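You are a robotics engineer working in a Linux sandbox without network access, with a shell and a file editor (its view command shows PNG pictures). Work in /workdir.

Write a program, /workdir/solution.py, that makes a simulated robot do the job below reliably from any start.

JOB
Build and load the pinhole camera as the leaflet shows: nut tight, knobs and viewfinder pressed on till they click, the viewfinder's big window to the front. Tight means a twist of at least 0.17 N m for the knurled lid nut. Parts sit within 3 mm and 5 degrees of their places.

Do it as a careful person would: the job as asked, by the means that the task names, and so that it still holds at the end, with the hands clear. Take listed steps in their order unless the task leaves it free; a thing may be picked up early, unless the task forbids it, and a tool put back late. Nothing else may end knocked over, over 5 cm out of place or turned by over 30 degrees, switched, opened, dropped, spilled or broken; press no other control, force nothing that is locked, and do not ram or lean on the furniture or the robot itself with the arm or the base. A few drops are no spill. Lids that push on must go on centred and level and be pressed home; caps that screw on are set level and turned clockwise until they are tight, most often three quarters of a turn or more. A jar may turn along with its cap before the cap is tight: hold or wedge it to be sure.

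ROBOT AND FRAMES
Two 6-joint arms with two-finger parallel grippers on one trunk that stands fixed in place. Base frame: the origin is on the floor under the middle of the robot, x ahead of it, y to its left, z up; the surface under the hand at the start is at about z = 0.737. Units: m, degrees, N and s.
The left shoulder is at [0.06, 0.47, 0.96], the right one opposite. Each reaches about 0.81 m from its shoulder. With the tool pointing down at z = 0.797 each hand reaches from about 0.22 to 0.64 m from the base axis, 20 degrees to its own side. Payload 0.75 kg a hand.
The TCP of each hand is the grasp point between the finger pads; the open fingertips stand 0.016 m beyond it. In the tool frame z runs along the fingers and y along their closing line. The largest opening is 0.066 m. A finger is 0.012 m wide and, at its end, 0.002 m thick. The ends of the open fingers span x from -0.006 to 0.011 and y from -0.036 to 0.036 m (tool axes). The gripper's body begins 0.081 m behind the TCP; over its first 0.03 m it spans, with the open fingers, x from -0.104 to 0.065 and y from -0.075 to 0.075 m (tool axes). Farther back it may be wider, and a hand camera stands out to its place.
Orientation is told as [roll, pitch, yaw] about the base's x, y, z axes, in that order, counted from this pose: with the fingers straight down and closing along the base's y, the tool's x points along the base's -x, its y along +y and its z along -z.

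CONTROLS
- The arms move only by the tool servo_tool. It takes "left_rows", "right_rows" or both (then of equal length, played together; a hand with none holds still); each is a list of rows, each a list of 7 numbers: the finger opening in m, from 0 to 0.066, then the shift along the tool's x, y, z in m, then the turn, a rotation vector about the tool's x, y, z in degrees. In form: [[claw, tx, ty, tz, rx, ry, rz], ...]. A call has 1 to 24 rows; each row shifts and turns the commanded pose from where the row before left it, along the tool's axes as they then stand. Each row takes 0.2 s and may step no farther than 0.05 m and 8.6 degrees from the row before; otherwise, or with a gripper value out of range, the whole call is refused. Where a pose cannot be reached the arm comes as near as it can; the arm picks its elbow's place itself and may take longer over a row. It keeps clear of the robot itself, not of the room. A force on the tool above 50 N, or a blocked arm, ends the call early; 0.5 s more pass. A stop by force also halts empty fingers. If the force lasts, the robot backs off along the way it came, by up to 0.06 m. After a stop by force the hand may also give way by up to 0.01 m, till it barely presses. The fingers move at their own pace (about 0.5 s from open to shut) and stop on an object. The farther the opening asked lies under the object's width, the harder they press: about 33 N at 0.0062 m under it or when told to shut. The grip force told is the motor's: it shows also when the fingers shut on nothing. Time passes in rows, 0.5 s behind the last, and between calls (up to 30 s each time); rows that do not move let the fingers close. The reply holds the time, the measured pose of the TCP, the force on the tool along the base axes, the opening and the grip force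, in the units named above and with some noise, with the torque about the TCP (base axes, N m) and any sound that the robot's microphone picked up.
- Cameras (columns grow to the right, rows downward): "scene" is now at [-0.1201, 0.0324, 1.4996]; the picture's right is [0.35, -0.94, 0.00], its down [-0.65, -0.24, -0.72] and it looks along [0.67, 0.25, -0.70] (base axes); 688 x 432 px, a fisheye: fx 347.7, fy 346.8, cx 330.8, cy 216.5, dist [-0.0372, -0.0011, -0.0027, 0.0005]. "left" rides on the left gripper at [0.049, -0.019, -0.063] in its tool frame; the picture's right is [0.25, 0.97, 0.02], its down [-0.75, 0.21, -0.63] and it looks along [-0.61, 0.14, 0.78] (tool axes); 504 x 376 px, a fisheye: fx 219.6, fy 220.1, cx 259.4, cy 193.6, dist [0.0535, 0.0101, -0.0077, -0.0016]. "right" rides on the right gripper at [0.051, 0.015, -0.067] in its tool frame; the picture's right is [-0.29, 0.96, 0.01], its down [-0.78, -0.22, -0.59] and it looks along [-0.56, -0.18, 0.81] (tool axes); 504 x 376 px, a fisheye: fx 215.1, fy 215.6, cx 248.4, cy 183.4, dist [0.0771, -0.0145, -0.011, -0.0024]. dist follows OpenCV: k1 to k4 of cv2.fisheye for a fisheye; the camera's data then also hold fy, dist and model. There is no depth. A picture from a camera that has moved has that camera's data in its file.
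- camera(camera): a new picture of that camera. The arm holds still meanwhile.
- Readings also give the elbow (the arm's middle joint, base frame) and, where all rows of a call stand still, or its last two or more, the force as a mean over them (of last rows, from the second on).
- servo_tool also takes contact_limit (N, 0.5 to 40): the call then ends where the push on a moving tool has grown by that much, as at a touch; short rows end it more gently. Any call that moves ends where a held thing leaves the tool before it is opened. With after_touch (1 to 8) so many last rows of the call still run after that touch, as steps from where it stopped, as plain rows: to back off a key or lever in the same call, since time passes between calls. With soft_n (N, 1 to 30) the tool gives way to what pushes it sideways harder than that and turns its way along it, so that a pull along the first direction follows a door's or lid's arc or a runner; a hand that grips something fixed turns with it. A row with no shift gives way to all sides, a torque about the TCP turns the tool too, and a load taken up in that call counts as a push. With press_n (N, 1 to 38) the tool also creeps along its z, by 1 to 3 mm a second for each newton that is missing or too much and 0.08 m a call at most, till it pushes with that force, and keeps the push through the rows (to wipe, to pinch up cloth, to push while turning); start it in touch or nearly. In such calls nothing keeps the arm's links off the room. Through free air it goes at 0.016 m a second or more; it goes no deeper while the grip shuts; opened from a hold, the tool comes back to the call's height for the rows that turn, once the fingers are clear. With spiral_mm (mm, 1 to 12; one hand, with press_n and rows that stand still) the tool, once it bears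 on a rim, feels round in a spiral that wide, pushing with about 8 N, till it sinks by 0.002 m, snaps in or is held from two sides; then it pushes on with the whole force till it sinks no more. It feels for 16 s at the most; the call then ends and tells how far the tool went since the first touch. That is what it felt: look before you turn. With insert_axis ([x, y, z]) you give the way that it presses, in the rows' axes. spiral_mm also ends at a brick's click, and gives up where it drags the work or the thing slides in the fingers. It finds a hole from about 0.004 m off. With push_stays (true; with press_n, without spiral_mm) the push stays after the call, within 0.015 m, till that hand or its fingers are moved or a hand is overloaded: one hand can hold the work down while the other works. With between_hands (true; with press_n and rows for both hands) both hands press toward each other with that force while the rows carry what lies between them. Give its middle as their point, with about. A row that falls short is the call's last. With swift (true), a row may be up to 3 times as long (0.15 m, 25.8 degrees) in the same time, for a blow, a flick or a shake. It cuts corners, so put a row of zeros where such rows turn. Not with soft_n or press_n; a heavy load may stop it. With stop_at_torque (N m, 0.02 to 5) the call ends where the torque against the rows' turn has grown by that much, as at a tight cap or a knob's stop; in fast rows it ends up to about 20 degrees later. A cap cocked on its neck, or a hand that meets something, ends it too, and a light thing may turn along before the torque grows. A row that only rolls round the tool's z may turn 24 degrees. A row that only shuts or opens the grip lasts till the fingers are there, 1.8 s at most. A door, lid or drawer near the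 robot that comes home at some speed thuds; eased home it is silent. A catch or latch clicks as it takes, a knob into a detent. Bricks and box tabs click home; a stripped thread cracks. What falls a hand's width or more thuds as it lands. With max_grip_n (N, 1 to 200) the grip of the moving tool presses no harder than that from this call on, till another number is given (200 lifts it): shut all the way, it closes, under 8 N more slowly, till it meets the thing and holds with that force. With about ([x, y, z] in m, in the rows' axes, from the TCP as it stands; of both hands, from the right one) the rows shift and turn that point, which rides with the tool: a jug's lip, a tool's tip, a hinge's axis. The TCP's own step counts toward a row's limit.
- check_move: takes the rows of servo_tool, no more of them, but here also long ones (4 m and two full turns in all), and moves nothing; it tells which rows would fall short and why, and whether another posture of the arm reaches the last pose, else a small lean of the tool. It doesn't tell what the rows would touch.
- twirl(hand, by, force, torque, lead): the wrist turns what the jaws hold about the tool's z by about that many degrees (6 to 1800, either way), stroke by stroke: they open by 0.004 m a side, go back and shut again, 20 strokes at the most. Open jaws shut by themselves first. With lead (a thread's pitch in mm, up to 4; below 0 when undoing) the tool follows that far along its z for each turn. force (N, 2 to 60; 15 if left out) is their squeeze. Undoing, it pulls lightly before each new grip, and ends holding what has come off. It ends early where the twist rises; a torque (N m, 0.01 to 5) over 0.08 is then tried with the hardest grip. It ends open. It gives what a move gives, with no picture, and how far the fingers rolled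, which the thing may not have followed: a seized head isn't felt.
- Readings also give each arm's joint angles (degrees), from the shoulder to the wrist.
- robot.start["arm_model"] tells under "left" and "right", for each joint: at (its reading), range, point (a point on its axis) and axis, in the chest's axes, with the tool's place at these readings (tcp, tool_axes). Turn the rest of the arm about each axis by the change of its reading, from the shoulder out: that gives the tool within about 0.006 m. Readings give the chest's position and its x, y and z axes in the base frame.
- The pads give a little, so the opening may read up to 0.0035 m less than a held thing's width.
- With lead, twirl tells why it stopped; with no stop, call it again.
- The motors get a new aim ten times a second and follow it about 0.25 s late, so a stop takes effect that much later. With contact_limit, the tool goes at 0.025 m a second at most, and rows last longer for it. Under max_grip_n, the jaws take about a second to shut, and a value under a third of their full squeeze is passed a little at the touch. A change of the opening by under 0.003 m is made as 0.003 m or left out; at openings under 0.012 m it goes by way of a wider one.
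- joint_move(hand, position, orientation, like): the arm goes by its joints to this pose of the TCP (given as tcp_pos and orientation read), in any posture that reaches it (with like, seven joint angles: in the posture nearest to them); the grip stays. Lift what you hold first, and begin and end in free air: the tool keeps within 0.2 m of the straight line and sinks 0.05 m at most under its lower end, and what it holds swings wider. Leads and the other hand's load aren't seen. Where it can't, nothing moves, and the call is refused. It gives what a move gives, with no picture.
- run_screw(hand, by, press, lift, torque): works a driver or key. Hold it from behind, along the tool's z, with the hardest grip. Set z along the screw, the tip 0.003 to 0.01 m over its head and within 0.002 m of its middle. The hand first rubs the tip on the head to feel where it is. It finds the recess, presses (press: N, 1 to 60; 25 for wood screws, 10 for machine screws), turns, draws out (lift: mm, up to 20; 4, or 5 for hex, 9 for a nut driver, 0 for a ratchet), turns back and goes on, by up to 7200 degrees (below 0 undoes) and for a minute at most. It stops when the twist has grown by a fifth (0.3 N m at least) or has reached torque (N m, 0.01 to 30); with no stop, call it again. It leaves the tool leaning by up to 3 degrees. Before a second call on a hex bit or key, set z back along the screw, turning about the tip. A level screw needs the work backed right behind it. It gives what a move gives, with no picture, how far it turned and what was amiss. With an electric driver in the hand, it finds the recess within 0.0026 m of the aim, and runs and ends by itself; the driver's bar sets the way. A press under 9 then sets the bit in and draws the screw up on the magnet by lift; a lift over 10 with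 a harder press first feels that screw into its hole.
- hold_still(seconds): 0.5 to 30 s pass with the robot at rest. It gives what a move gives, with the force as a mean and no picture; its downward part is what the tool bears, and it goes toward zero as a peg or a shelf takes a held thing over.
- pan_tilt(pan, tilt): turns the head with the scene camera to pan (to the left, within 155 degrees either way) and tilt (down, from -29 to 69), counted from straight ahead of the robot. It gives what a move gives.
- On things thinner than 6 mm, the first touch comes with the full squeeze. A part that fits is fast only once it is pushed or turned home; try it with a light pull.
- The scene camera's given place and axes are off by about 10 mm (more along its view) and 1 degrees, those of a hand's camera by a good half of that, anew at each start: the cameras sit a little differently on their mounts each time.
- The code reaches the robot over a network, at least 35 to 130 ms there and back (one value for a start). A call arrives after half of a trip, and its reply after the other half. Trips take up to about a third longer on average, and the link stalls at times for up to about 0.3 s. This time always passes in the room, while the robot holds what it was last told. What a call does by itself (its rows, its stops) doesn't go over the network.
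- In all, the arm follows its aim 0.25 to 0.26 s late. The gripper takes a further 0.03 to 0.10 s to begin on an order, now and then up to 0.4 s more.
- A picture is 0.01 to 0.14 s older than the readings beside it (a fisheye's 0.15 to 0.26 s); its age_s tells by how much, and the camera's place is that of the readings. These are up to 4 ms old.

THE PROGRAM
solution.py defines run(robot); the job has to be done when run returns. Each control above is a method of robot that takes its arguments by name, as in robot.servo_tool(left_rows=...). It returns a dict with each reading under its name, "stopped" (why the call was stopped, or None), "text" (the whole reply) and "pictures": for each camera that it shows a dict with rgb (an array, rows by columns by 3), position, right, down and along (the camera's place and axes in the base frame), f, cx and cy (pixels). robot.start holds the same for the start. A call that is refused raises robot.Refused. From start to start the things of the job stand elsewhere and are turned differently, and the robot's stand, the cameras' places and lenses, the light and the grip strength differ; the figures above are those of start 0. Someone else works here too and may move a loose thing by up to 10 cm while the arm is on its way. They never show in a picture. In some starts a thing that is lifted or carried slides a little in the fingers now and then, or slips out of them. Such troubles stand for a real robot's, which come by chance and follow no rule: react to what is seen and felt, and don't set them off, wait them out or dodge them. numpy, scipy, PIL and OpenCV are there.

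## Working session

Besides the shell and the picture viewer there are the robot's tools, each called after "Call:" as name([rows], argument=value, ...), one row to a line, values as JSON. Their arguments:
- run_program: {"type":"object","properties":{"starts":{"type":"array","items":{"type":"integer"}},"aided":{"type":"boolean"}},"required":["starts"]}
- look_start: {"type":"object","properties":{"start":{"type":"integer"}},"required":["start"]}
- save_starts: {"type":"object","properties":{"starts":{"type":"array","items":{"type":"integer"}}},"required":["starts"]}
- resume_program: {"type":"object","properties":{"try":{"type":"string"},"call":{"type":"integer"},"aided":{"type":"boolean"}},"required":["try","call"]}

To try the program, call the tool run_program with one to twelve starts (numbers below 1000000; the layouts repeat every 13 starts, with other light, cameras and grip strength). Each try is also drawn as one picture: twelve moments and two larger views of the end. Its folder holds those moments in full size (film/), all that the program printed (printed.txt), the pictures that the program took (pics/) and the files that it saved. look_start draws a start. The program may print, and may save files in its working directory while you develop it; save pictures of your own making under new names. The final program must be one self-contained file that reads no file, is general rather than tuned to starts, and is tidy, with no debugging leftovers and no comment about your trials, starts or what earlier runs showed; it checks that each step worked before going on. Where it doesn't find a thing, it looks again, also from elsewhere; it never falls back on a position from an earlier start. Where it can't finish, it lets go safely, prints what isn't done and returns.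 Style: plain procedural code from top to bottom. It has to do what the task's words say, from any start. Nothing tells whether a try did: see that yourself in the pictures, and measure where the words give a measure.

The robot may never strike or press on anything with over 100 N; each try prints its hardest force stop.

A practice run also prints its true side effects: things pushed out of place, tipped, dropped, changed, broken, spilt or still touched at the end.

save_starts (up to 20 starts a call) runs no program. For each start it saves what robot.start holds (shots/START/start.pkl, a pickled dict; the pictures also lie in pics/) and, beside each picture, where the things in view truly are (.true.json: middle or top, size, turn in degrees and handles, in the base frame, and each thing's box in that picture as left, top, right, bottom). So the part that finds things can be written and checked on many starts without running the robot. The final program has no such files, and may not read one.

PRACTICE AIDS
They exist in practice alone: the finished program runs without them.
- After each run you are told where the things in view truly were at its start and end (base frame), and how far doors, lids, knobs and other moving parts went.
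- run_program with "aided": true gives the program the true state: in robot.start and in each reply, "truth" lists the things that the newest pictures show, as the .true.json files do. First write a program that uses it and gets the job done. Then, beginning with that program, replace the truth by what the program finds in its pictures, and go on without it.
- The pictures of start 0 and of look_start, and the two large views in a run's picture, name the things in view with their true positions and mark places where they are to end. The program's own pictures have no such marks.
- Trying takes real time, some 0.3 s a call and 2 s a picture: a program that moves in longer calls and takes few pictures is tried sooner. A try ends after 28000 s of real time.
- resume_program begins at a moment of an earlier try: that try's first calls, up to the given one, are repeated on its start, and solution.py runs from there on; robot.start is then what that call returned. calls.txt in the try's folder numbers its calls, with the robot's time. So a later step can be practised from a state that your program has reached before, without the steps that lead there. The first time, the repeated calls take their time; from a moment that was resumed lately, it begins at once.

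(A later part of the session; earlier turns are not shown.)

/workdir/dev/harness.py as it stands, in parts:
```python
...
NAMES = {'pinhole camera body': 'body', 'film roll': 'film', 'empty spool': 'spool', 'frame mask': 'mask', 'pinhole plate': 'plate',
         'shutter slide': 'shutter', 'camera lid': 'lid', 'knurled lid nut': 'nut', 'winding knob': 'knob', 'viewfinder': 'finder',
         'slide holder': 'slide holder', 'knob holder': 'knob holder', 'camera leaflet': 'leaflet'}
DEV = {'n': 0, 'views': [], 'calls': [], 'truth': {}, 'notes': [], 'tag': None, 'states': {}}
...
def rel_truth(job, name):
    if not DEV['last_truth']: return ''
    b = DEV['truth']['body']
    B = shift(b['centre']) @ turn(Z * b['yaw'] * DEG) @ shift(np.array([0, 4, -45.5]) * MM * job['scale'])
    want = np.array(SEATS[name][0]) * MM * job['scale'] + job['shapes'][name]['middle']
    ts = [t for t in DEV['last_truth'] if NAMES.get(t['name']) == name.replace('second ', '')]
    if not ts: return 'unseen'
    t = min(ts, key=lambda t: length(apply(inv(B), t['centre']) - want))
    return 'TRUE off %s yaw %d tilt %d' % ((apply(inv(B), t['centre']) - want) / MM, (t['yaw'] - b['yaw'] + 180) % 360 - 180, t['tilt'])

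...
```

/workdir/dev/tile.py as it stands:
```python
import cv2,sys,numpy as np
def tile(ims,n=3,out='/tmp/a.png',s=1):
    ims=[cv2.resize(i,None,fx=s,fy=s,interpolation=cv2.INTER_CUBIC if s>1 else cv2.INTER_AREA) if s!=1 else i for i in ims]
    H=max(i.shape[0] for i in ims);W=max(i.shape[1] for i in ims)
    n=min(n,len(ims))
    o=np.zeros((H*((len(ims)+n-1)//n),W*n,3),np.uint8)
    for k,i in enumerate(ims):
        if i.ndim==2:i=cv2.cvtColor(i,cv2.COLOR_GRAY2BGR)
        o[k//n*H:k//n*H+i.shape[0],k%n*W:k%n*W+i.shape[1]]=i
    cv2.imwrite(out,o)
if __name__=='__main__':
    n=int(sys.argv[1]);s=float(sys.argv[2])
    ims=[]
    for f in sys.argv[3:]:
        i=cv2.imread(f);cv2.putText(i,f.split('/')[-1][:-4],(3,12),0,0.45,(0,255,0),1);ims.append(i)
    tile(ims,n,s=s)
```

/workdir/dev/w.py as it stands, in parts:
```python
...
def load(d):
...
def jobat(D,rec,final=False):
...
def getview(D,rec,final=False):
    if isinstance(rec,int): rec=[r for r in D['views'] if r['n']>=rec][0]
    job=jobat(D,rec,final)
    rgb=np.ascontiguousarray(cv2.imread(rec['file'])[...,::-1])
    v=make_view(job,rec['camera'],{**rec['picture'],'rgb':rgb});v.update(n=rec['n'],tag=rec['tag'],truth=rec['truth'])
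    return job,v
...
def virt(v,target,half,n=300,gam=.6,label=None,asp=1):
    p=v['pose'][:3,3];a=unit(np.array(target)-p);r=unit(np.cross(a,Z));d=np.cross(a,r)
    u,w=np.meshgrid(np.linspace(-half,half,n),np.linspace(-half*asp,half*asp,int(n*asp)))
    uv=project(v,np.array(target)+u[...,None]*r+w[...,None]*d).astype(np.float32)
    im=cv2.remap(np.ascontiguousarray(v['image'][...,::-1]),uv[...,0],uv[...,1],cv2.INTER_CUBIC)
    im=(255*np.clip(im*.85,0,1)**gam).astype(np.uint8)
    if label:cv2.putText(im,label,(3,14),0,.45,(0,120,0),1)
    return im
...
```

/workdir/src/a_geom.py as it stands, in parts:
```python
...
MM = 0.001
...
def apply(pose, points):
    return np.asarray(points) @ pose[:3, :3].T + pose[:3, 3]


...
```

```bash
cd /workdir && grep -h FITTED runs/026_start11/notes.txt | cut -c1-150; grep -h "FITTED \(spool\|film\)" runs/02[456]_start*/notes.txt | cut -d' ' -f3- | tr '\n' ';' | sed 's/TRUE off//g; s/yaw [-0-9]*//g'; echo; cat src/b_shapes.py
```

```text
215 FITTED mask TRUE off [-0.76 -0.9  -0.49] yaw -180 tilt 0
278 FITTED plate TRUE off [ 0.74 -0.17 -0.49] yaw 0 tilt 0
340 FITTED shutter TRUE off [-0.22 -0.72  0.48] yaw 0 tilt 0
418 FITTED film TRUE off [ 0.12  0.87 -0.49] yaw -8 tilt 0
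479 FITTED spool TRUE off [-1.44  1.19 -0.49] yaw 65 tilt 0
543 FITTED lid TRUE off [-0.    0.12  0.95] yaw 0 tilt 0
605 FITTED nut TRUE off [0.48 0.44 2.92] yaw -65 tilt 0
902 FITTED knob TRUE off [ 0.86 -0.25  1.43] yaw -164 tilt 0
film  [-1.1  -0.59 -0.01]  tilt 0;spool  [ 1.9  -0.07 -0.01]  tilt 0;film  [-0.74 -1.2   0.18]  tilt 0;spool  [-1.03  1.16  0.18]  tilt 0;film  [ 0.49  0.88 -0.16]  tilt 0;spool  [ 0.17  0.65 -0.16]  tilt 0;film  [ 0.31  1.15 -0.02]  tilt 0;spool  [ 0.54  2.41 -0.02]  tilt 0;film  [-1.32 -1.8  -0.43]  tilt 0;spool  [ 1.75  1.25 -0.43]  tilt 0;film  [-0.32 -1.08 -0.5 ]  tilt 0;spool  [-0.72 -0.03 -0.5 ]  tilt 0;film  [-1.99  0.3  -0.21]  tilt 0;spool  [-1.06 -0.04 -0.21]  tilt 0;film  [ 0.01 -0.12 -0.48]  tilt 0;spool  [ 2.09  0.05 -0.48]  tilt 0;film  [-1.33  1.39  0.01]  tilt 0;spool  [ 1.18 -1.02  0.01]  tilt 0;film  [0.26 2.07 0.07]  tilt 0;spool  [ 0.57 -2.07  0.07]  tilt 0;film  [ 1.37 -1.44  0.44]  tilt 0;spool  [-0.92  0.99  0.44]  tilt 0;film  [ 0.49 -1.48 -0.8 ]  tilt 0;spool  [ 0.75 -1.61 -0.8 ]  tilt 0;film  [ 0.97 -1.17 -0.01]  tilt 0;spool  [ 1.44  2.06 -0.01]  tilt 0;film  [-1.7  -0.74  0.46]  tilt 0;spool  [-1.11  1.25  0.46]  tilt 0;film  [ 0.12  0.87 -0.49]  tilt 0;spool  [-1.44  1.19 -0.49]  tilt 0;film  [ 0.19  0.1  -0.  ]  tilt 0;spool  [-0.03  0.36 -0.  ]  tilt 0;film  [-1.55  1.27 -0.47]  tilt 0;spool  [ 0.43  0.44 -0.47]  tilt 0;film  [-0.09  1.25  0.06]  tilt 0;spool  [-0.72  1.43  0.06]  tilt 0;film  [0.5  0.7  0.43]  tilt 0;spool  [-0.94  1.28  0.43]  tilt 0;
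# ---------------------------------------------------------------- the kit's shapes, in mm at nominal size

PAINTS = {                      # colour relative to the table top
    "table": (0.92, 0.92, 0.92), "wood": (0.44, 0.32, 0.23), "hollow": (0.06, 0.04, 0.02), "brass": (0.6, 0.43, 0.12),
    "pale": (0.73, 0.6, 0.47), "steel": (0.25, 0.24, 0.24), "black": (0.18, 0.18, 0.18), "yellow": (0.79, 0.62, 0.14),
    "green": (0.25, 0.4, 0.29), "red": (0.5, 0.19, 0.17), "beech": (0.86, 0.71, 0.53), "oak": (0.68, 0.54, 0.37),
    "chrome": (0.7, 0.7, 0.7), "polished": (0.55, 0.38, 0.1), "shade": (0.26, 0.18, 0.08), "print": (0.6, 0.55, 0.5),
}
COLOURS = np.array(list(PAINTS.values()))
GLOSSY = [list(PAINTS).index(paint) for paint in ("chrome", "polished", "print", "oak", "beech")]   # these may look dark or light
TONE_SPREADS = np.array([(0.6, 0.12 + 0.2 * (r - g) / r, 0.12 + 0.3 * (g - b) / g) for r, g, b in COLOURS])
TONE_SPREADS[GLOSSY[:3]] = (1.2, 0.2, 0.2), (1.5, 0.25, 0.5), (1.0, 0.3, 0.4)
EDGE_NOISE = 0.35               # pixels
TOP = 72.0                      # the body's rim
LID = 8.0                       # the lid's thickness


def box(x0, x1, y0, y1, z0, z1, paint):
    return [(None, (x0, y0, z0), (x1, y1, z1), paint)]


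def rod(x, y, radius, z0, z1, paint):
    return [(2, (x - radius, y - radius, z0), (x + radius, y + radius, z1), paint)]


def boss(z, radius, y0, y1, paint):
    return [(1, (-radius, y0, z - radius), (radius, y1, z + radius), paint)]


def opening(x0, x1, y0, y1, paint="hollow", layer=1):
    return box(x0, x1, y0, y1, TOP - 1, TOP + 0.02 * layer, paint)


def lid_hole(x, y, radius):
    return rod(x, y, radius, -0.02, LID + 0.02, "shade")


def mirrored(solids):
    return solids + [(axis, (-hi[0], *lo[1:]), (-lo[0], *hi[1:]), paint) for axis, lo, hi, paint in solids]


REEL_ENDS = rod(0, 0, 12.45, 0, 2, "black") + rod(0, 0, 12.45, 60, 62, "black") + rod(0, 0, 5.3, 61, 62.02, "hollow")
SOLIDS = {
    "body": box(-75, 75, -28, 28, 1.4, TOP, "wood") + opening(-33, 33, -22.9, -7.15) + opening(-33, 33, 2.15, 23)
    + rod(0, -2.5, 2.9, TOP, 90.1, "brass") + box(31, 65.4, -28.3, -27, 15.4, 27.4, "brass")
    + mirrored(opening(42.6, 69.67, -7.5, 19.5) + opening(32, 42, 15.15, 23) + opening(41, 43, 15.15, 19.5)
               + opening(32, 35.56, 7.55, 11.47) + rod(56.35, -18.2, 1.8, TOP, 77.7, "brass")
               + opening(15.5, 19.1, -22.9, -17, "steel", 2) + opening(12.45, 16, -20.05, -17, "steel", 2)
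               + box(14.1, 18, -35.8, -28, 16.1, 62.2, "pale") + box(10.6, 15, -35.8, -33.1, 16.1, 62.2, "pale")),
    "film": REEL_ENDS + rod(0, 0, 11.7, 2, 60, "yellow") + rod(0, 0, 11.8, 21.5, 40.5, "green"),
    "spool": REEL_ENDS + rod(0, 0, 6.4, 2, 60, "black"),
    "mask": mirrored(box(28.4, 35, -1.5, 1.5, 0, 64, "black")) + box(-35, 35, -1.5, 1.5, 60.5, 64, "black")
    + box(-35, 35, -1.5, 1.5, 0, 3.5, "black"),
    "plate": box(-15, 15, -0.8, 0.8, 0, 64, "brass") + boss(32, 5.8, -1, 1, "black"),
    "shutter": box(-13, 13, -2, 2, 0, 68, "red") + boss(51.6, 3.8, -7, -2, "brass"),
    "lid": box(-75, 75, -28, 28, 0, LID, "beech") + rod(-29, 0, 3.3, LID, 13, "brass") + lid_hole(0, -2.55, 3.2)
    + mirrored(lid_hole(56, 5.85, 3.5) + lid_hole(56, -18.1, 2.55)),
    "nut": rod(0, 0, 10.85, 0, 11, "polished") + rod(0, 0, 3.2, -0.02, 11.02, "hollow"),
    "knob": rod(0, 0, 3.2, 0, 15, "chrome") + rod(0, 0, 7, 15, 17.7, "black") + rod(0, 0, 10.85, 17.7, 28, "black"),
    "finder": box(-8.85, 8.85, -13, 13, 7.7, 21, "chrome") + box(-8.8, 8.8, -12.9, 12.9, 0, 7.7, "chrome")
    + box(-7.5, 7.5, -13.2, -12, 8.8, 19.3, "black") + boss(13.8, 3.1, 12, 13.2, "black"),
    "slide holder": box(-45, 45, -62, 62, 0, 16, "oak"),
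    "knob holder": box(-42, 42, -18, 18, 0, 18, "oak"),
}
SOLIDS["second knob"] = SOLIDS["knob"]


def make_shape(solids, scale):
    """Solids in metres (boxes, and rods along an axis), with points along all their edges."""
    solids = [(axis, np.array(lo) * scale * MM, np.array(hi) * scale * MM, list(PAINTS).index(p)) for axis, lo, hi, p in solids]
    lows, highs = np.array([s[1] for s in solids]), np.array([s[2] for s in solids])
    low, high = lows.min(0), highs.max(0)
    spacing = float(np.clip(length(high - low) / 80, 0.8 * MM, 2 * MM))
    points, ways = [], []
    for axis, lo, hi, _ in solids:
        if axis is not None:
            along, radius = np.eye(3)[axis], (hi[0] - lo[0]) / 2
            a = np.linspace(0, 2 * np.pi, max(12, int(2 * np.pi * radius / spacing)), endpoint=False)[:, None]
            out = np.cos(a) * X + np.sin(a) * np.cross(along, X)
            for sign in (-1, 1):
                points.append((lo + hi + sign * along * (hi - lo)) / 2 + radius * out)
                ways.append(np.cross(along, out))
            continue
        for k in range(3):
            count = int(np.ceil((hi[k] - lo[k]) / spacing))
            for first in (lo, hi):
                for second in (lo, hi):
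                    p = np.zeros((count, 3))
                    p[:, k] = lo[k] + (np.arange(count) + 0.5) / count * (hi[k] - lo[k])
                    p[:, k - 1], p[:, k - 2] = first[k - 1], second[k - 2]
                    points.append(p)
                    ways.append(np.tile(np.eye(3)[k], (count, 1)))
    return {"solids": solids, "low": low, "high": high, "middle": (low + high) / 2, "radius": length(high - low) / 2 + MM,
            "centres": (lows + highs) / 2, "halves": (highs - lows) / 2, "round": np.array([s[0] == 2 for s in solids]),
            "spacing": spacing, "edge_points": np.vstack(points), "edge_ways": np.vstack(ways)}
```

```bash
cd /workdir && cat >> dev/w.py <<'E'
def series(D,name,a,b):
    job=jobat(D,D['views'][-1]);last=None
    for k,_,_,r in D['calls']:
        ts={NAMES.get(t['name']):t for t in r.get('truth') or []}
        if a<=k<=b and name.replace('second ','') in ts and 'body' in ts:
            DEV['truth']=ts;DEV['last_truth']=r['truth'];s=rel_truth(job,name)[9:]
            if s!=last:print(k,s,end='; ')
            last=s
    print()
E
cat > /tmp/t.py <<'E'
exec(open('/workdir/dev/w.py').read())
np.set_printoptions(precision=1)
D=load('026_11')
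series(D,'second knob',928,960)
series(D,'spool',890,960)
series(D,'knob',885,900)
ims=[]
for r in D['views']:
    if 930<r['n']<=937:
        job,v=getview(D,r);t=apply(job['places']['body'],np.array([56,6,82])*MM*job['scale'])
        ims.append(virt(v,t,.03,400,label=str(r['n'])+r['camera']))
tile(ims)
for k,_,kw,r in D['calls']:
    if 936<k<951: print(k,r.get('right_grip_width'),r.get('right_ft_torque'),r.get('left_mean force'),r.get('heard'))
E
python3 /tmp/t.py
```

```text
928 [ 0.8 -0.4 19.4] yaw -73 tilt 1; 929 [ 0.6 -1.4  8.4] yaw -73 tilt 1; 930 [ 0.8 -0.4  8.4] yaw -73 tilt 1; 937 [ 1.4 -0.6  2.4] yaw -72 tilt 2; 943 [ 0.4 -0.4  2.4] yaw -72 tilt 2; 948 [ 0.4 -0.4  3.4] yaw -72 tilt 3; 
890 [-1.1  1.9 -0.5] yaw 67 tilt 0; 891 [-1.9  1.2 -0.5] yaw 66 tilt 0; 894 [-2.9  1.4 -0.5] yaw 66 tilt 0; 897 [-1.9  1.2 -0.5] yaw 67 tilt 0; 929 [-1.9  1.2 -0.5] yaw 66 tilt 0; 937 [-2.3  1.1 -0.5] yaw 67 tilt 0; 
885 [ 0.9 -0.2 10.4] yaw -163 tilt 2; 891 [-0.1 -0.   3.4] yaw -164 tilt 2; 892 [-0.1 -0.   2.4] yaw -164 tilt 2; 897 [ 0.9 -0.3  1.4] yaw -164 tilt 1; 899 [ 0.9 -0.3  1.4] yaw -164 tilt 0; 
937 0.0205 [-0.28, 0.21, 0.02] [-3.82, 14.94, 1.75] None
938 0.0205 [-0.11, 0.09, 0.01] [-3.98, 14.6, 2.11] None
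939 0.0205 [-0.03, -0.15, 0.01] [-3.9, 14.61, 2.19] None
940 0.0205 [-0.57, 0.37, 0.01] [-3.76, 14.53, 2.12] None
941 0.0205 [0.03, 0.05, 0.02] [-3.23, 14.76, 2.23] None
942 0.0205 [-0.36, 0.29, 0.02] [-3.67, 14.38, 2.24] None
943 0.0205 [-0.6, 0.33, 0.01] [-3.79, 14.35, 2.48] None
944 0.0205 [-0.57, 0.24, 0.08] [-3.79, 14.78, 2.35] None
945 0.0205 [0.07, -0.21, 0.01] [-3.75, 14.48, 2.03] None
946 0.0205 [-0.54, 0.43, 0.06] [-4.07, 14.58, 2.31] None
947 0.0205 [-0.1, 0.02, 0.04] [-3.52, 14.42, 2.11] None
948 0.0294 [-0.16, 0.14, 0.06] [-3.77, 14.41, 2.08] None
949 0.0294 [0.37, -0.2, -0.04] [-3.57, 14.43, 2.0] None
950 0.0659 [0.38, -0.22, 0.02] [-3.49, 14.44, 2.19] None
```

View /tmp/a.png

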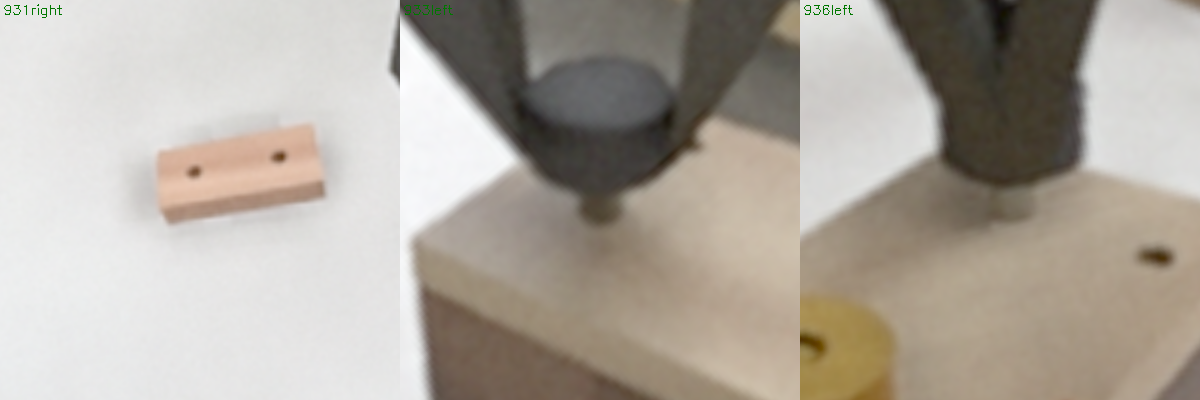

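```bash
cd /workdir && cat > /tmp/t.py <<'E'
exec(open('/workdir/dev/w.py').read())
for run,h,a,b in (('026_3','left',115,126),('026_7','right',127,134)):
    D=load(run)
    for k,nm,kw,r in D['calls']:
        if a<=k<=b and nm=='servo_tool' and (len(kw[h+'_rows'])!=5): print(k,len(kw[h+'_rows']),np.delete(r[h+'_joint angles'],2)[:3],r[h+'_force'],bool(r['stopped']))
E
python3 /tmp/t.py; cat src/g_find.py src/gg_survey.py
```

```text
115 16 [31.2 55.  46.1] [-0.1, 0.2, -12.9] False
117 24 [31.1 54.7 44.7] [11.5, -6.9, 0.3] True
119 24 [31.2 54.2 44.1] [2.8, -1.4, -0.4] True
121 24 [31.  53.  46.6] [-20.1, 12.1, -4.8] True
123 24 [31.  51.7 48.7] [5.1, -2.8, -1.5] True
125 24 [37.7 48.4 58.2] [6.6, -5.0, 5.0] False
126 1 [37.7 48.4 58.2] [6.7, -5.3, 5.5] False
127 19 [39.3 56.  48. ] [-1.6, -2.0, -12.5] False
129 24 [39.4 54.1 47.2] [8.2, 8.5, 1.9] True
131 21 [39.4 52.8 47.3] [10.4, 9.7, 1.7] True
133 24 [-6.3 16.6 95.4] [3.7, -0.3, 3.4] False
134 7 [ -6.3  26.8 103.6] [4.5, -1.0, 2.7] False
# ---------------------------------------------------------------- recognising things in pictures

UPRIGHT, UPSIDE_DOWN = np.eye(4), turn(X * np.pi)
ON_FRONT, ON_BACK, ON_LEFT, ON_RIGHT = (turn(axis * np.pi / 2) for axis in (X, -X, Y, -Y))
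RESTS = {       # how each thing may lie on the table, the likeliest way first
    "body": [UPRIGHT], "slide holder": [UPRIGHT], "knob holder": [UPRIGHT], "lid": [UPRIGHT],
    "film": [UPRIGHT, ON_FRONT], "spool": [UPRIGHT, ON_FRONT], "nut": [UPRIGHT, ON_FRONT],
    "knob": [UPSIDE_DOWN, ON_FRONT], "second knob": [UPSIDE_DOWN, ON_FRONT],
    "finder": [UPRIGHT, ON_LEFT, ON_RIGHT, UPSIDE_DOWN, ON_FRONT, ON_BACK],
    "mask": [ON_BACK], "plate": [ON_BACK], "shutter": [ON_BACK, turn(X * 84.5 * DEG)],
}
ROUND = ("film", "spool", "nut", "knob", "second knob")
SLIDES = ("mask", "plate", "shutter")
KNOBS = ("knob", "second knob")
NESTS = {       # what each holder may hold, and where (mm)
    "slide holder": (SLIDES, [(0, -44, 4), (0, 0, 4), (0, 44, 4)]), "knob holder": (KNOBS, [(-22.3, 0, 4), (22.3, 0, 4)]),
}
LEAFLET_INK = [(-0.17, 0.685, 0.29, 0.025, 0.45), (-0.34, 0.065, 0.1, 0.035, 0.3), (-0.06, 0.12, 0.11, 0.07, 0.6), (0.3, 0.12, 0.165, 0.06, 0.5)]
LEAFLET_INK += [(-0.355 + 0.24 * (k % 4), 0.515 - 0.215 * (k // 4), 0.09, 0.055, ink)   # middle and half size in widths, darkness
                for k, ink in enumerate((0.7, 0.4, 0.4, 0.4, 0.4, 0.4, 0.25, 0.3))]
LEAFLET_LEAN = turn(-X * 30 * DEG)


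def find_leaflet(job, views):
    """Place the leaflet, which the arms must keep off, by the pattern of its pictures."""
    u, v = np.mgrid[-0.48:0.49:0.04, 0.015:0.72:0.04].reshape(2, -1)
    ink = sum(dark * np.clip(0.5 + np.minimum(a - np.abs(u - x), b - np.abs(v - y)) / 0.04, 0, 1) for x, y, a, b, dark in LEAFLET_INK)
    board = apply(LEAFLET_LEAN, np.column_stack([u, 0 * u, v]))
    darkness = []
    for view in views:
        light = cv2.GaussianBlur(view["image"].min(2), (0, 0), 2.5) + 0.05
        darkness.append(1 - light / cv2.blur(ndimage.maximum_filter(light, 35), (35, 35)))

    def likeness(guesses):
        x, y, yaw, width = guesses.T[..., None]
        flat = x + 1j * y + np.exp(1j * yaw) * width * (board[:, 0] + 1j * board[:, 1])
        points = np.stack([flat.real, flat.imag, job["table"] + width * board[:, 2]], -1)
        total = 0
        for view, dark in zip(views, darkness):
            pixels = project(view, points)
            seen = np.minimum(sample(dark, pixels), 0.6) - ink.mean()
            total += np.sum(sample(view["free"], pixels) * seen * (ink - ink.mean()), 1) * (0.3 if view["camera"] == "scene" else 1)
        return total

    spread = np.array([0.015, 0.015, 5 * DEG, 0.015])
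    guesses = job["dice"].uniform((0.6, -0.3, -130 * DEG, 0.37), (0.95, 0.3, -50 * DEG, 0.47), (8000, 4))
    if "leaflet" in job["places"]:
        guesses = job["leaflet"] + job["dice"].normal(size=(800, 4)) * spread
    for shrink in (1, 0.6, 0.35, 0.2, 0.1):
        best = guesses[np.argsort(-likeness(guesses))[:int(40 * shrink)]]
        guesses = np.repeat(best, 25, 0) + job["dice"].normal(size=(25 * len(best), 4)) * spread * shrink
    job["leaflet"] = x, y, yaw, _ = best[0]
    job["places"]["leaflet"] = shift(x, y, job["table"]) @ turn(Z * yaw) @ LEAFLET_LEAN
    set_scale(job, job["scale"])


def tones(colours):
    """Brightness and two colour ratios, as logarithms."""
    logs = np.log(np.maximum(colours, 0) + 0.06)
    return np.stack([logs.mean(-1), logs[..., 0] - logs[..., 1], logs[..., 1] - logs[..., 2]], -1)


def standing_out(view):
    """For each pixel, from 0 to 1: how surely it is other than the bare table, and how sharp an edge runs through it."""
    if "stands_out" not in view:
        tone = tones(cv2.GaussianBlur(view["image"], (0, 0), 1.0))
        bare = (view["free"] > 0) & (np.abs(tone) < (0.7, 0.08, 0.08)).all(2)
        for _ in range(3):
            sums = cv2.GaussianBlur(np.dstack([tone * bare[..., None], bare]).astype(np.float32), (0, 0), 16)
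            ground = sums[..., :3] / (sums[..., 3:] + 1e-4)
            differs = np.linalg.norm((tone - ground) / (0.2, 0.08, 0.08), axis=2)
            bare &= tone[..., 0] > ground[..., 0] - 0.08
        slope = np.hypot(*np.gradient(tone[..., 0] - cv2.GaussianBlur(tone[..., 0], (0, 0), 3)))
        sharp = slope / max(3.5 * np.median(slope[bare]), 0.01) - 1
        view["stands_out"] = np.clip([1.25 * (differs - 0.6), 2 * sharp], 0, 1).astype(np.float32)
    return view["stands_out"]


def patch_gains(job, view, name, point, cell, count):
    """For a square of a view round a point: its rays, and per paint how much better it explains them than what is known."""
    eye = view["pose"][:3, 3]
    across = unit(np.cross(point - eye, view["pose"][:3, 1]))
    steps = np.arange(-count, count + 1)[:, None] * cell
    points = point + steps * across + steps[:, None] * unit(np.cross(point - eye, across))
    pixels = project(view, points)
    alike = np.exp(-0.5 * np.sum(((tones(sample(view["image"], pixels)) - tones(COLOURS)[:, None, None]) / TONE_SPREADS[:, None, None]) ** 2, -1))
    thing, sharp = (sample(layer, pixels) for layer in standing_out(view))
    gains = thing * (1.1 + alike) - 1
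    disc = cv2.getStructuringElement(cv2.MORPH_ELLIPSE, (int(0.008 / cell) * 2 + 1,) * 2)
    gains[GLOSSY[0]] = cv2.morphologyEx(sharp, cv2.MORPH_CLOSE, disc) * 1.4 * alike[GLOSSY[0]] - 0.6    # chrome shows by its edges
    depth, paint, _ = (a.reshape(thing.shape) for a in cast_all(view, surroundings(job, name), pixels.reshape(-1, 2)))
    gains = np.where(np.isfinite(depth), alike - np.take_along_axis(alike, paint[None], 0) - 0.2, gains)
    in_sight = sample(view["free"], pixels) * (depth > length(point - eye) - 0.01)
    return unit(points - eye), (gains * in_sight * cell ** 2).astype(np.float32)


def colour_fit(job, views, name, pose):
    """The area (m2) of the pictures that a thing at a pose explains by its colours, less the area that speaks against it."""
    shape, total = job["shapes"][name], 0.0
    for view in views:
        ways, gains = patch_gains(job, view, name, apply(pose, shape["middle"]), shape["radius"] / 45, 45)
        paint = cast(shape, apply(inv(pose), view["pose"][:3, 3]), ways.reshape(-1, 3) @ pose[:3, :3])[1].reshape(1, 91, 91)
        total += float(np.sum(np.take_along_axis(gains, paint, 0) * (paint >= 0)))
    return total


def colour_matches(job, view, name, rest, spot, spread):
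    """For each heading, the place near a spot where a thing that rests one way best explains a view, as (area, pose), best first."""
    shape, eye = job["shapes"][name], view["pose"][:3, 3]
    rest = rest @ shift(-shape["middle"])
    point = np.append(spot[:2], job["table"] - apply(rest, shape["edge_points"])[:, 2].min() + shape["low"][2])
    spare = int(spread / shape["radius"] * 18) + 1
    ways, gains = patch_gains(job, view, name, point, shape["radius"] / 18, 18 + spare)
    matches = []
    for yaw in range(0, 360, 360 if name in ROUND and abs(rest[2, 2]) > 0.9 else 12):
        pose = shift(point) @ turn(Z * yaw * DEG) @ rest
        paint = cast(shape, apply(inv(pose), eye), ways[spare:-spare, spare:-spare].reshape(-1, 3) @ pose[:3, :3])[1].reshape(37, 37)
        areas = sum(cv2.matchTemplate(gains[k], (paint == k).astype(np.float32), cv2.TM_CCORR) for k in {0, *paint[paint >= 0]})
        row, column = np.unravel_index(areas.argmax(), areas.shape)
        way = ways[row + 18, column + 18]
        matches.append((float(areas.max()), shift(eye + way * (point[2] - eye[2]) / way[2] - point) @ pose))
    return sorted(matches, key=lambda match: -match[0])


def spun(pose, angle):
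    """A pose turned about the upright through its origin."""
    return moved(pose, np.append(0 * X, angle * Z))


def fit_resting(job, views, name, pose, spread=4):
    """Fit the outline of a thing that rests at about a pose. Adds the area that its colours explain."""
    tilt = 1.5 if name in SLIDES else 0.1
    found = refit(job, views, name, pose, freedom(pose, (spread, spread, 0.3), (tilt, tilt, 2 * spread)), 0.65, 3)
    return {**found, "area": colour_fit(job, views, name, found["pose"]) / len(views)}


def merit(found):
    return max(found["area"], 0.0) * found["share"] * (found["share"] > SEEN)


def recognise(job, view, names, spot, spread):
    """Which of some things lies near a spot in a view, and at what pose. None if no one's outline is there."""
    matches = []
    for name in names:
        for rank, rest in enumerate(RESTS[name]):
            area, pose = colour_matches(job, view, name, rest, spot, spread)[0]
            matches.append((area, 0.7 if rank or name in SLIDES else 1.0, name, rest, pose))
    most, best = 80 * MM ** 2, None
    for area, odds, name, rest, pose in sorted(matches, key=lambda match: -match[0] * match[1])[:10]:
        if area * odds > most:
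            closer = colour_matches(job, view, name, rest, apply(pose, job["shapes"][name]["middle"]), 8 * MM)
            for _, pose in closer[:20 if name == "finder" else 5]:
                found = fit_resting(job, [view], name, pose)
                if odds * merit(found) > most:
                    most, best = odds * merit(found), {**found, "name": name}
    return best
# ---------------------------------------------------------------- searching the table

FIRST_LOOKS = ((0, 60, 0.26), (60, 60, 0.22), (30, 40, 0.23), (-60, 45, 0.22), (120, 65, 0.2), (-120, 65, 0.2))   # side, slope, distance
CLOSE_LOOKS = ((0, 70, 0.19), (100, 70, 0.16), (-100, 70, 0.16), (-10, 30, 0.2), (70, 30, 0.17))
SWEEP = ((0.48, 0.34), (0.7, 0.38), (0.66, 0.12), (0.46, 0.08))


def missing(job):
    held = [job[hand]["holds"] for hand in HANDS]
    return [name for name in RESTS if name not in (*job["places"], *job["fitted"], *held)]


def unexplained(job, views, height=8 * MM):
    """Spots where all views show something that is not known yet, as (point, size) pairs, the likeliest first."""
    grid = np.mgrid[0.24:0.86:0.003, -0.58:0.58:0.003]
    points = np.dstack([*grid, np.full(grid[0].shape, job["table"] + height)])
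    looks, finds = 0, 0
    for view in views:
        pixels = project(view, points)
        known = np.isfinite(cast_all(view, surroundings(job, None), pixels.reshape(-1, 2))[0]).reshape(grid[0].shape)
        in_sight = ndimage.binary_erosion((sample(view["free"], pixels) > 0.99) & ~known, iterations=3, border_value=1)
        in_sight &= unit(view["pose"][:3, 3] - points)[..., 2] > 0.55
        thing, sharp = (sample(layer, pixels) > 0.5 for layer in standing_out(view))
        coloured = np.abs(tones(sample(view["image"], pixels))[..., 1:]).sum(2) > 0.2
        outlined = ndimage.binary_closing(sharp & in_sight, iterations=4)
        looks, finds = looks + in_sight, finds + (ndimage.binary_dilation(outlined | thing & coloured) & in_sight)
    blobs, count = ndimage.label(ndimage.binary_opening(finds > 0.72 * looks))
    spots = []
    for blob in (blobs == number for number in range(1, count + 1)):
        if blob.sum() >= 14:
            weight = blob.sum() * min(1, looks[blob].mean() / 3) * (1 if blob[1:-1, 1:-1].sum() == blob.sum() else 0.005)
            spots.append((weight, points[blob][cv2.GaussianBlur(blob * 1.0, (0, 0), 8)[blob].argmax()], 0.003 * np.sqrt(blob.sum())))
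    return [spot[1:] for spot in sorted(spots, key=lambda spot: -spot[0])]


def body_from_afar(job, view):
    """The likeliest pose of the body anywhere on the table, by its colours and its outline. None if nothing is like it."""
    fits = [(0.0, None)]
    for spot in np.mgrid[0.36:0.7:0.15, -0.375:0.4:0.15].reshape(2, -1).T:
        for area, pose in colour_matches(job, view, "body", UPRIGHT, spot, 0.08)[:3]:
            if area > 0.002 and in_work_area(apply(pose, job["shapes"]["body"]["edge_points"])).all():
                found = fit_edges([view], job["shapes"]["body"], pose, freedom(pose, (10, 10, 10), (1, 1, 8)), reaches=(5, 3, 2))
                fits.append((area * found["share"] ** 2, pose))
    note("body from afar", sorted(round(fit[0] * 1e4) for fit in fits)[::-1])
    return max(fits, key=lambda fit: fit[0])[1]


def spot_body(job, pan):
    """Place the leaflet and the body roughly, from the head's camera. Gives whether something like the body shows."""
    take_reading(job, job["robot"].pan_tilt(pan=pan, tilt=45))
    job.update(places={}, sightings=[], overview=snap(job, "scene"))
    find_leaflet(job, [job["overview"]])
    body = body_from_afar(job, job["overview"])
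    if body is not None:
        job["places"]["body"] = body
    return body is not None


def seek_body(job, view):
    """The best fit of the body to a view whose camera may still be some way off its believed place."""
    body, shape = job["places"]["body"], job["shapes"]["body"]
    starts = [body] + [pose for _, pose in colour_matches(job, view, "body", UPRIGHT, body[:3, 3], 0.11)[:3]]
    best = {"share": 0.0}
    for attempt in range(24):
        start = shift(job["dice"].normal(size=3) * 8 * MM * (attempt >= 4)) @ starts[attempt % 4]
        for pose in (start, spun(start, np.pi)):
            found = fit_edges([view], shape, pose, np.diag([0.02] * 3 + [0.1] * 3), reaches=(24, 16, 10, 5, 3, 2)[2 * (attempt == 0):])
            best = max(best, found, key=lambda fit: fit["share"] * (fit.get("count", 0) > 120))
        if best["share"] > 0.72:
            break
    return best


def study_body(job, looks):
    """Look at the body from several sides with each hand, and calibrate by that. Gives whether all sightings agree."""
    job["stand"] += 1
    views, misfit = [], np.inf
    for hand in sorted(HANDS, key=lambda hand: hand != nearest_hand(job["places"]["body"][:3, 3])):
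        park(job, OTHER[hand])
        for side, slope, distance in looks:
            point = apply(job["places"]["body"], 0.055 * Z)
            view = look_at(job, hand, point, distance, slope * DEG, heading(point - SHOULDER[hand]) + side * DEG, ("body",), 0.03)
            found = seek_body(job, view) if view else {"share": 0}
            if found["share"] > 0.55:
                note_body(job, view, found)
                misfit = calibrate(job)
                views = [{**v, "pose": tool_pose(job, v["camera"], v["q"]) @ job[v["camera"]]["mount"]} for v in views + [view]]
                if missing(job):
                    find_leaflet(job, [job["overview"], *views])
            note("  body", hand, found["share"], misfit, job["scale"], job["table"] / MM, job["places"]["body"][:2, 3] / MM, heading(job["places"]["body"][:, 0]) / DEG)
    if misfit < 2.5 and all(sum(view["camera"] == hand for view in views) >= 3 for hand in HANDS):
        return True
    job["sightings"] = [sighting for sighting in job["sightings"] if sighting["stand"] != job["stand"]]
    return False


def look_near(job, point, distance, slope, axis=None, ignore=()):
    """Look at a point with the nearer hand, or else the other; if an axis (a heading) is given, along it from either end."""
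    for hand in sorted(HANDS, key=lambda hand: hand != nearest_hand(point)):
        outward = heading(point - SHOULDER[hand])
        park(job, OTHER[hand])
        view = look_at(job, hand, point, distance, slope, None if axis is None else outward + wrap(2 * (axis - outward)) / 2, ignore, 0.012)
        if view:
            return view
    return None


def see_into(job, holder):
    """Find which of the missing parts stand in a holder."""
    names = [name for name in NESTS[holder][0] if name in missing(job)]
    pose = job["places"][holder]
    side = job["dice"].choice((-30, 30)) * DEG
    view = names and look_near(job, apply(pose, 0.03 * Z), 0.19, 58 * DEG, heading(pose[:, 1]) + side, (holder, *NESTS[holder][0]))
    if view and update_holder(job, [view], holder):
        fill_nests(job, view, holder, names)
    elif view:
        forget(job, holder)


def fill_nests(job, view, holder, names):
    """Match parts to the free nests of a holder, by how their outlines and colours fit a view."""
    nests = [job["places"][holder] @ shift(np.array(nest) * job["scale"] * MM) for nest in NESTS[holder][1]]
    nests = [nest for nest in nests if clearance(job, np.append(apply(nest, 0.012 * Z), 0)[None], (holder,)) > 0.012]
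    scores, poses = np.zeros((len(names), len(nests))), {}
    for row, column in np.ndindex(scores.shape):
        for way in range(1 + (names[row] == "shutter")):
            pose = nests[column] @ turn(Z * np.pi * way)
            found = fit_resting(job, [view], names[row], pose, 1.0)
            score = found["share"] + found["area"] / (1500 * MM ** 2)
            if score > max(0.55, scores[row, column]):
                scores[row, column], poses[row, column] = score, pose
    note("  nests", holder, names, scores.ravel() * 100)
    for row, column in zip(*linear_sum_assignment(scores, maximize=True)):
        if scores[row, column]:
            job["places"][names[row]] = poses[row, column]


def facing_evidence(job, view, name, pose):
    """From -1 to 1: how well the face that a view shows of the shutter or the viewfinder agrees with its way round in a pose.

    The shutter has a light boss on its front; the viewfinder has a dark eyehole on its back, and an even window on its front."""
    near = np.sign(apply(inv(pose), view["pose"][:3, 3])[1])
    x, z = (np.mgrid[-8:8.1:0.5, 40:60:0.5] if name == "shutter" else np.mgrid[-5.5:5.6:0.5, 10.5:17.6:0.5]).reshape(2, -1)
    face = np.column_stack([x, 0 * x + near * (2 if name == "shutter" else 13), z]) * job["scale"] * MM
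    pixels = project(view, apply(pose, face))
    nearest = cast_all(view, surroundings(job, name), pixels)[0].min()
    if sample(view["free"], pixels).min() < 0.5 or nearest < length(apply(pose, face[0]) - view["pose"][:3, 3]) - 0.01:
        return 0.0
    tone = tones(sample(cv2.GaussianBlur(view["image"], (0, 0), 0.8), pixels))
    if name == "shutter":
        return float(-near * np.clip((np.median(tone[:, 1]) - np.percentile(tone[:, 1], 3) - 0.22) / 0.12, -1, 1))
    return float(near * np.clip((np.percentile(tone[:, 0], 65) - np.percentile(tone[:, 0], 3) - 0.38) / 0.2, -1, 1))


def check_way_round(job, name):
    """Look at the front or back of a part whose outline is the same both ways, and turn its known pose round if need be."""
    pose, evidence = job["places"][name], 0.0
    for side, slope in ((10, 35), (-20, 45), (25, 25), (-5, 50)):
        view = look_near(job, apply(pose, job["shapes"][name]["high"] * 0.7 * Z), 0.15, slope * DEG, heading(pose[:, 1]) + side * DEG, (name,))
        found = view and refit(job, [view], name, pose, freedom(pose, (4, 4, 0.5), (0.1, 0.1, 1)))
        if found and found["share"] < SEEN and not evidence:
            return forget(job, name)
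        if found and found["share"] > SEEN:
            squareness = abs(unit(apply(inv(pose), view["pose"][:3, 3]))[1])
            evidence += facing_evidence(job, view, name, found["pose"]) * min(1, 2 * squareness) ** 2
        note("  way round", name, evidence)
        if abs(evidence) > 1.3:
            break
    job["places"][name] = pose @ turn(Z * np.pi * (evidence < 0))


def holder_of(job, name):
    """The holder that a part stands in, or None."""
    for holder, (names, _) in NESTS.items():
        if name in names and name in job["places"] and holder in job["places"]:
            if distance_to(job["shapes"][holder], job["places"][holder], job["places"][name][None, :3, 3])[0] < 0:
                return holder
    return None


def forget(job, name):
    """Take a thing that is no longer where it was as missing, along with the holder it stood in and all else in that."""
    holder = name if name in NESTS else holder_of(job, name)
    note("  forget", name, holder)
    for other in [name, holder] + [other for other in job["places"] if holder and holder_of(job, other) == holder]:
        job["places"].pop(other, None)


def survey(job):
    """Sweep the table with both hands' cameras, then take a close look at whatever is not known yet."""
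    sought, views, tried = missing(job), [], []
    for hand in HANDS:
        rise(job, hand, max(0.0, job["table"] + 0.12 - tool_pose(job, hand)[2, 3]))
    job["unknown_height"] = UNKNOWN_HEIGHT
    for hand in sorted(HANDS, key=lambda hand: -np.abs(job[hand]["q"] - PARKED).max()):
        park(job, OTHER[hand])
        for x, y in SWEEP + job["dice"].uniform(-0.02, 0.02, (len(SWEEP), 2)):
            views.append(look_at(job, hand, np.array([x, -SIDE[hand] * y, job["table"]]), 0.33, 62 * DEG, SIDE[hand] * 10 * DEG, ("body",), 0.03))
    views = [view for view in views if view]
    find_leaflet(job, [job["overview"], *views])
    for holder in set(NESTS) & set(job["places"]):
        see_into(job, holder)
    while missing(job) and len(tried) < 2 * len(sought) + 6:
        spots = [(sum(length(spot - other) < 0.02 for other in tried), spot, size) for spot, size in unexplained(job, views)[:len(sought) + 3]]
        visits, spot, size = min(spots, key=lambda option: option[0], default=(3, None, 0))
        if visits > 2:
            break
        view = look_near(job, spot, 0.17 + 0.5 * size, 60 * DEG, job["dice"].uniform(0, np.pi) if visits else None)
        found = view and recognise(job, view, missing(job), spot, 0.02 + 0.3 * size)
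        note(" spot", spot[:2] / MM, size / MM, found and (found["name"], round(found["share"], 2), round(found["area"] * 1e6), round(float(found["pose"][2, 2]), 1)))
        if found:
            job["places"][found["name"]] = found["pose"]
        if found and found["name"] in NESTS:
            see_into(job, found["name"])
        views += [view] if view else []
        tried += [] if found and found["name"] in job["places"] else [spot]
    job["unknown_height"] = 0.0
    for name in ("shutter", "finder"):
        if name in sought and name in job["places"]:
            check_way_round(job, name)
    job["not_found"] = len(missing(job))
    note("survey", missing(job), against_truth(job))
```

```bash
cd /workdir && ls shots | sort -n | tr '\n' ' '; cat lay.py; cat src/ii_over.py; python3 - <<'E'
import glob,json,collections
for d in sorted(glob.glob('/workdir/shots/*'),key=lambda d:int(d.split('/')[-1])):
    seen={}
    for f in glob.glob(d+'/**/*.true.json',recursive=True):
        j=json.load(open(f)); j=j if isinstance(j,list) else j.get('things',j)
        for t in j: seen[(t['name'],tuple(t['centre']))]=t
    print(d.split('/')[-1],[(k[0][-6:],t['tilt']) for k,t in seen.items() if t.get('tilt',0)>3 and 'leaflet' not in k[0]],end='; ')
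E
```

```text
0 1 2 3 4 5 6 7 8 9 10 11 12 13 14 15 16 17 18 19 20 21 22 23 24 25 26 27 28 29 30 31 32 import json,pickle,sys
ab={'pinhole camera body':'body','film roll':'film','empty spool':'spool','frame mask':'mask','pinhole plate':'plate','shutter slide':'shut','camera lid':'lid','knurled lid nut':'nut','winding knob':'knob','viewfinder':'vf','slide holder':'SH','knob holder':'KH'}
for s in map(int,sys.argv[1:]):
    T=json.load(open(f'shots/{s}/pics/000_scene.true.json'))['things']
    print(s,'L',T[0]['size'][0],'z',T[0]['foot_top_z'][0],' | '.join('%s %d,%d y%d%s'%(ab.get(t['name'],t['name']),t['centre'][0]*1000,t['centre'][1]*1000,t['yaw'],(' T%d'%t['tilt'] if t['tilt']>4 else '')) for t in T))
# ---------------------------------------------------------------- passing a part from hand to hand, to turn it over

def top_grasps(job, hand, name):
    """The grasps from about straight above with which a hand can seat a part, the most upright ones only."""
    for lean in (0, 7.5 * DEG, 15 * DEG):
        takes = [take for take in all_grasps(job, name) if abs(lean_of(take["pose"]) - lean) < 0.1 * DEG]
        takes = [take for take in takes if fits_round(job, hand, name, take) and seating_cost(job, hand, name, take) < np.inf]
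        if takes:
            break
    return takes


def plan_meeting(job, hand, name, grasp, takes):
    """With which of some grasps the other hand can best take over a part so held: cost, the part's pose, that grasp."""
    taker = OTHER[hand]
    giver = carried(grasp["pose"], hand_skin(job, hand, grasp["width"] + 2 * MM))
    takes = [(min(0.012, balls_apart(giver, carried(take["pose"], hand_skin(job, taker, take["width"] + 2 * MM)))), take) for take in takes]
    takes = [(room, take) for room, take in takes if room > 2.5 * MM]
    best = (np.inf, None, None)
    for x, height, side, lean, spin in MEETINGS if takes else ():
        tool = shift(x, 0, job["table"] + height) @ tool_axes(SIDE[taker] * side * DEG, lean * DEG, spin * DEG)
        own = posture_cost(job, taker, tool, 0) + posture_cost(job, taker, tool @ shift(-0.05 * Z), 0)
        for room, take in takes if own < best[0] else ():
            pose = tool @ inv(take["pose"])
            cost = own + 2 * posture_cost(job, hand, pose @ grasp["pose"], 0) + 100 * (0.012 - room)
            if cost < best[0] and hand_room(job, hand, pose @ grasp["pose"], OPEN, name) > 0.02:
                best = (cost, pose, take)
    return best


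def hand_over(job, hand):
    """Pass the held part to the other hand, in a grip that suits its seat. Gives whether that hand has it."""
    arm, taker, name = job[hand], OTHER[hand], job[hand]["holds"]
    _, pose, take = plan_meeting(job, hand, name, grasp_of(job, hand), top_grasps(job, taker, name))
    if pose is None or not park(job, taker) or not travel(job, hand, angles_for(job, hand, pose @ inv(arm["held"]))):
        return False
    relax(job, hand)
    facing = angles_for(job, taker, tool_pose(job, hand) @ arm["held"] @ take["pose"] @ shift(-0.04 * Z), 5 * DEG)
    views = look_twice(job, taker, facing)
    pose = tool_pose(job, hand) @ arm["held"]
    found = views and refit(job, views, name, pose, freedom(pose, (4, 4, 4), (2, 2, 2), job["shapes"][name]["middle"]), 0.7, 20)
    note("  meeting", found and found["share"], found and gap(pose, found["pose"]) / UNITS, arm["q"] / DEG, job[taker]["q"] / DEG)
    if not found or found["share"] < SEEN or not still_holds(job, hand):
        return False
    goal = found["pose"] @ take["pose"] @ shift(-MM * Z)
    set_claw(job, taker, take["width"] + 0.022)
    taken = reach_to(job, taker, goal @ shift(-0.018 * Z)) and reach_to(job, taker, goal) and close_on(job, taker, name, take, found["pose"])
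    job[taker]["taken_from"] = arm["taken_from"]
    leaving = hand if taken else taker
    job[leaving]["holds"] = None
    set_claw(job, leaving, OPEN)
    glide(job, leaving, tool_pose(job, leaving) @ shift(-0.05 * Z), 0.008)
    return taken


MEETINGS = [(x, height, side, lean, spin) for x in (0.36, 0.44) for height in (0.2, 0.27) for side in (60, 90, 120)
            for lean in (30, 50, 70, 90) for spin in range(0, 360, 45)]
0 [('g knob', 180), ('g knob', 180), ('holder', 180)]; 1 []; 2 [('g knob', 180)]; 3 [('g knob', 180)]; 4 [('g knob', 180)]; 5 []; 6 []; 7 []; 8 [('g knob', 180)]; 9 []; 10 []; 11 [('g knob', 180)]; 12 []; 13 [('g knob', 180), ('g knob', 180)]; 14 []; 15 [('g knob', 180)]; 16 [('g knob', 180)]; 17 [('g knob', 180)]; 18 []; 19 []; 20 []; 21 [('g knob', 180)]; 22 []; 23 []; 24 [('g knob', 180)]; 25 []; 26 [('g knob', 180), ('g knob', 180)]; 27 []; 28 [('g knob', 180)]; 29 [('g knob', 180)]; 30 [('g knob', 180)]; 31 []; 32 []; 
```

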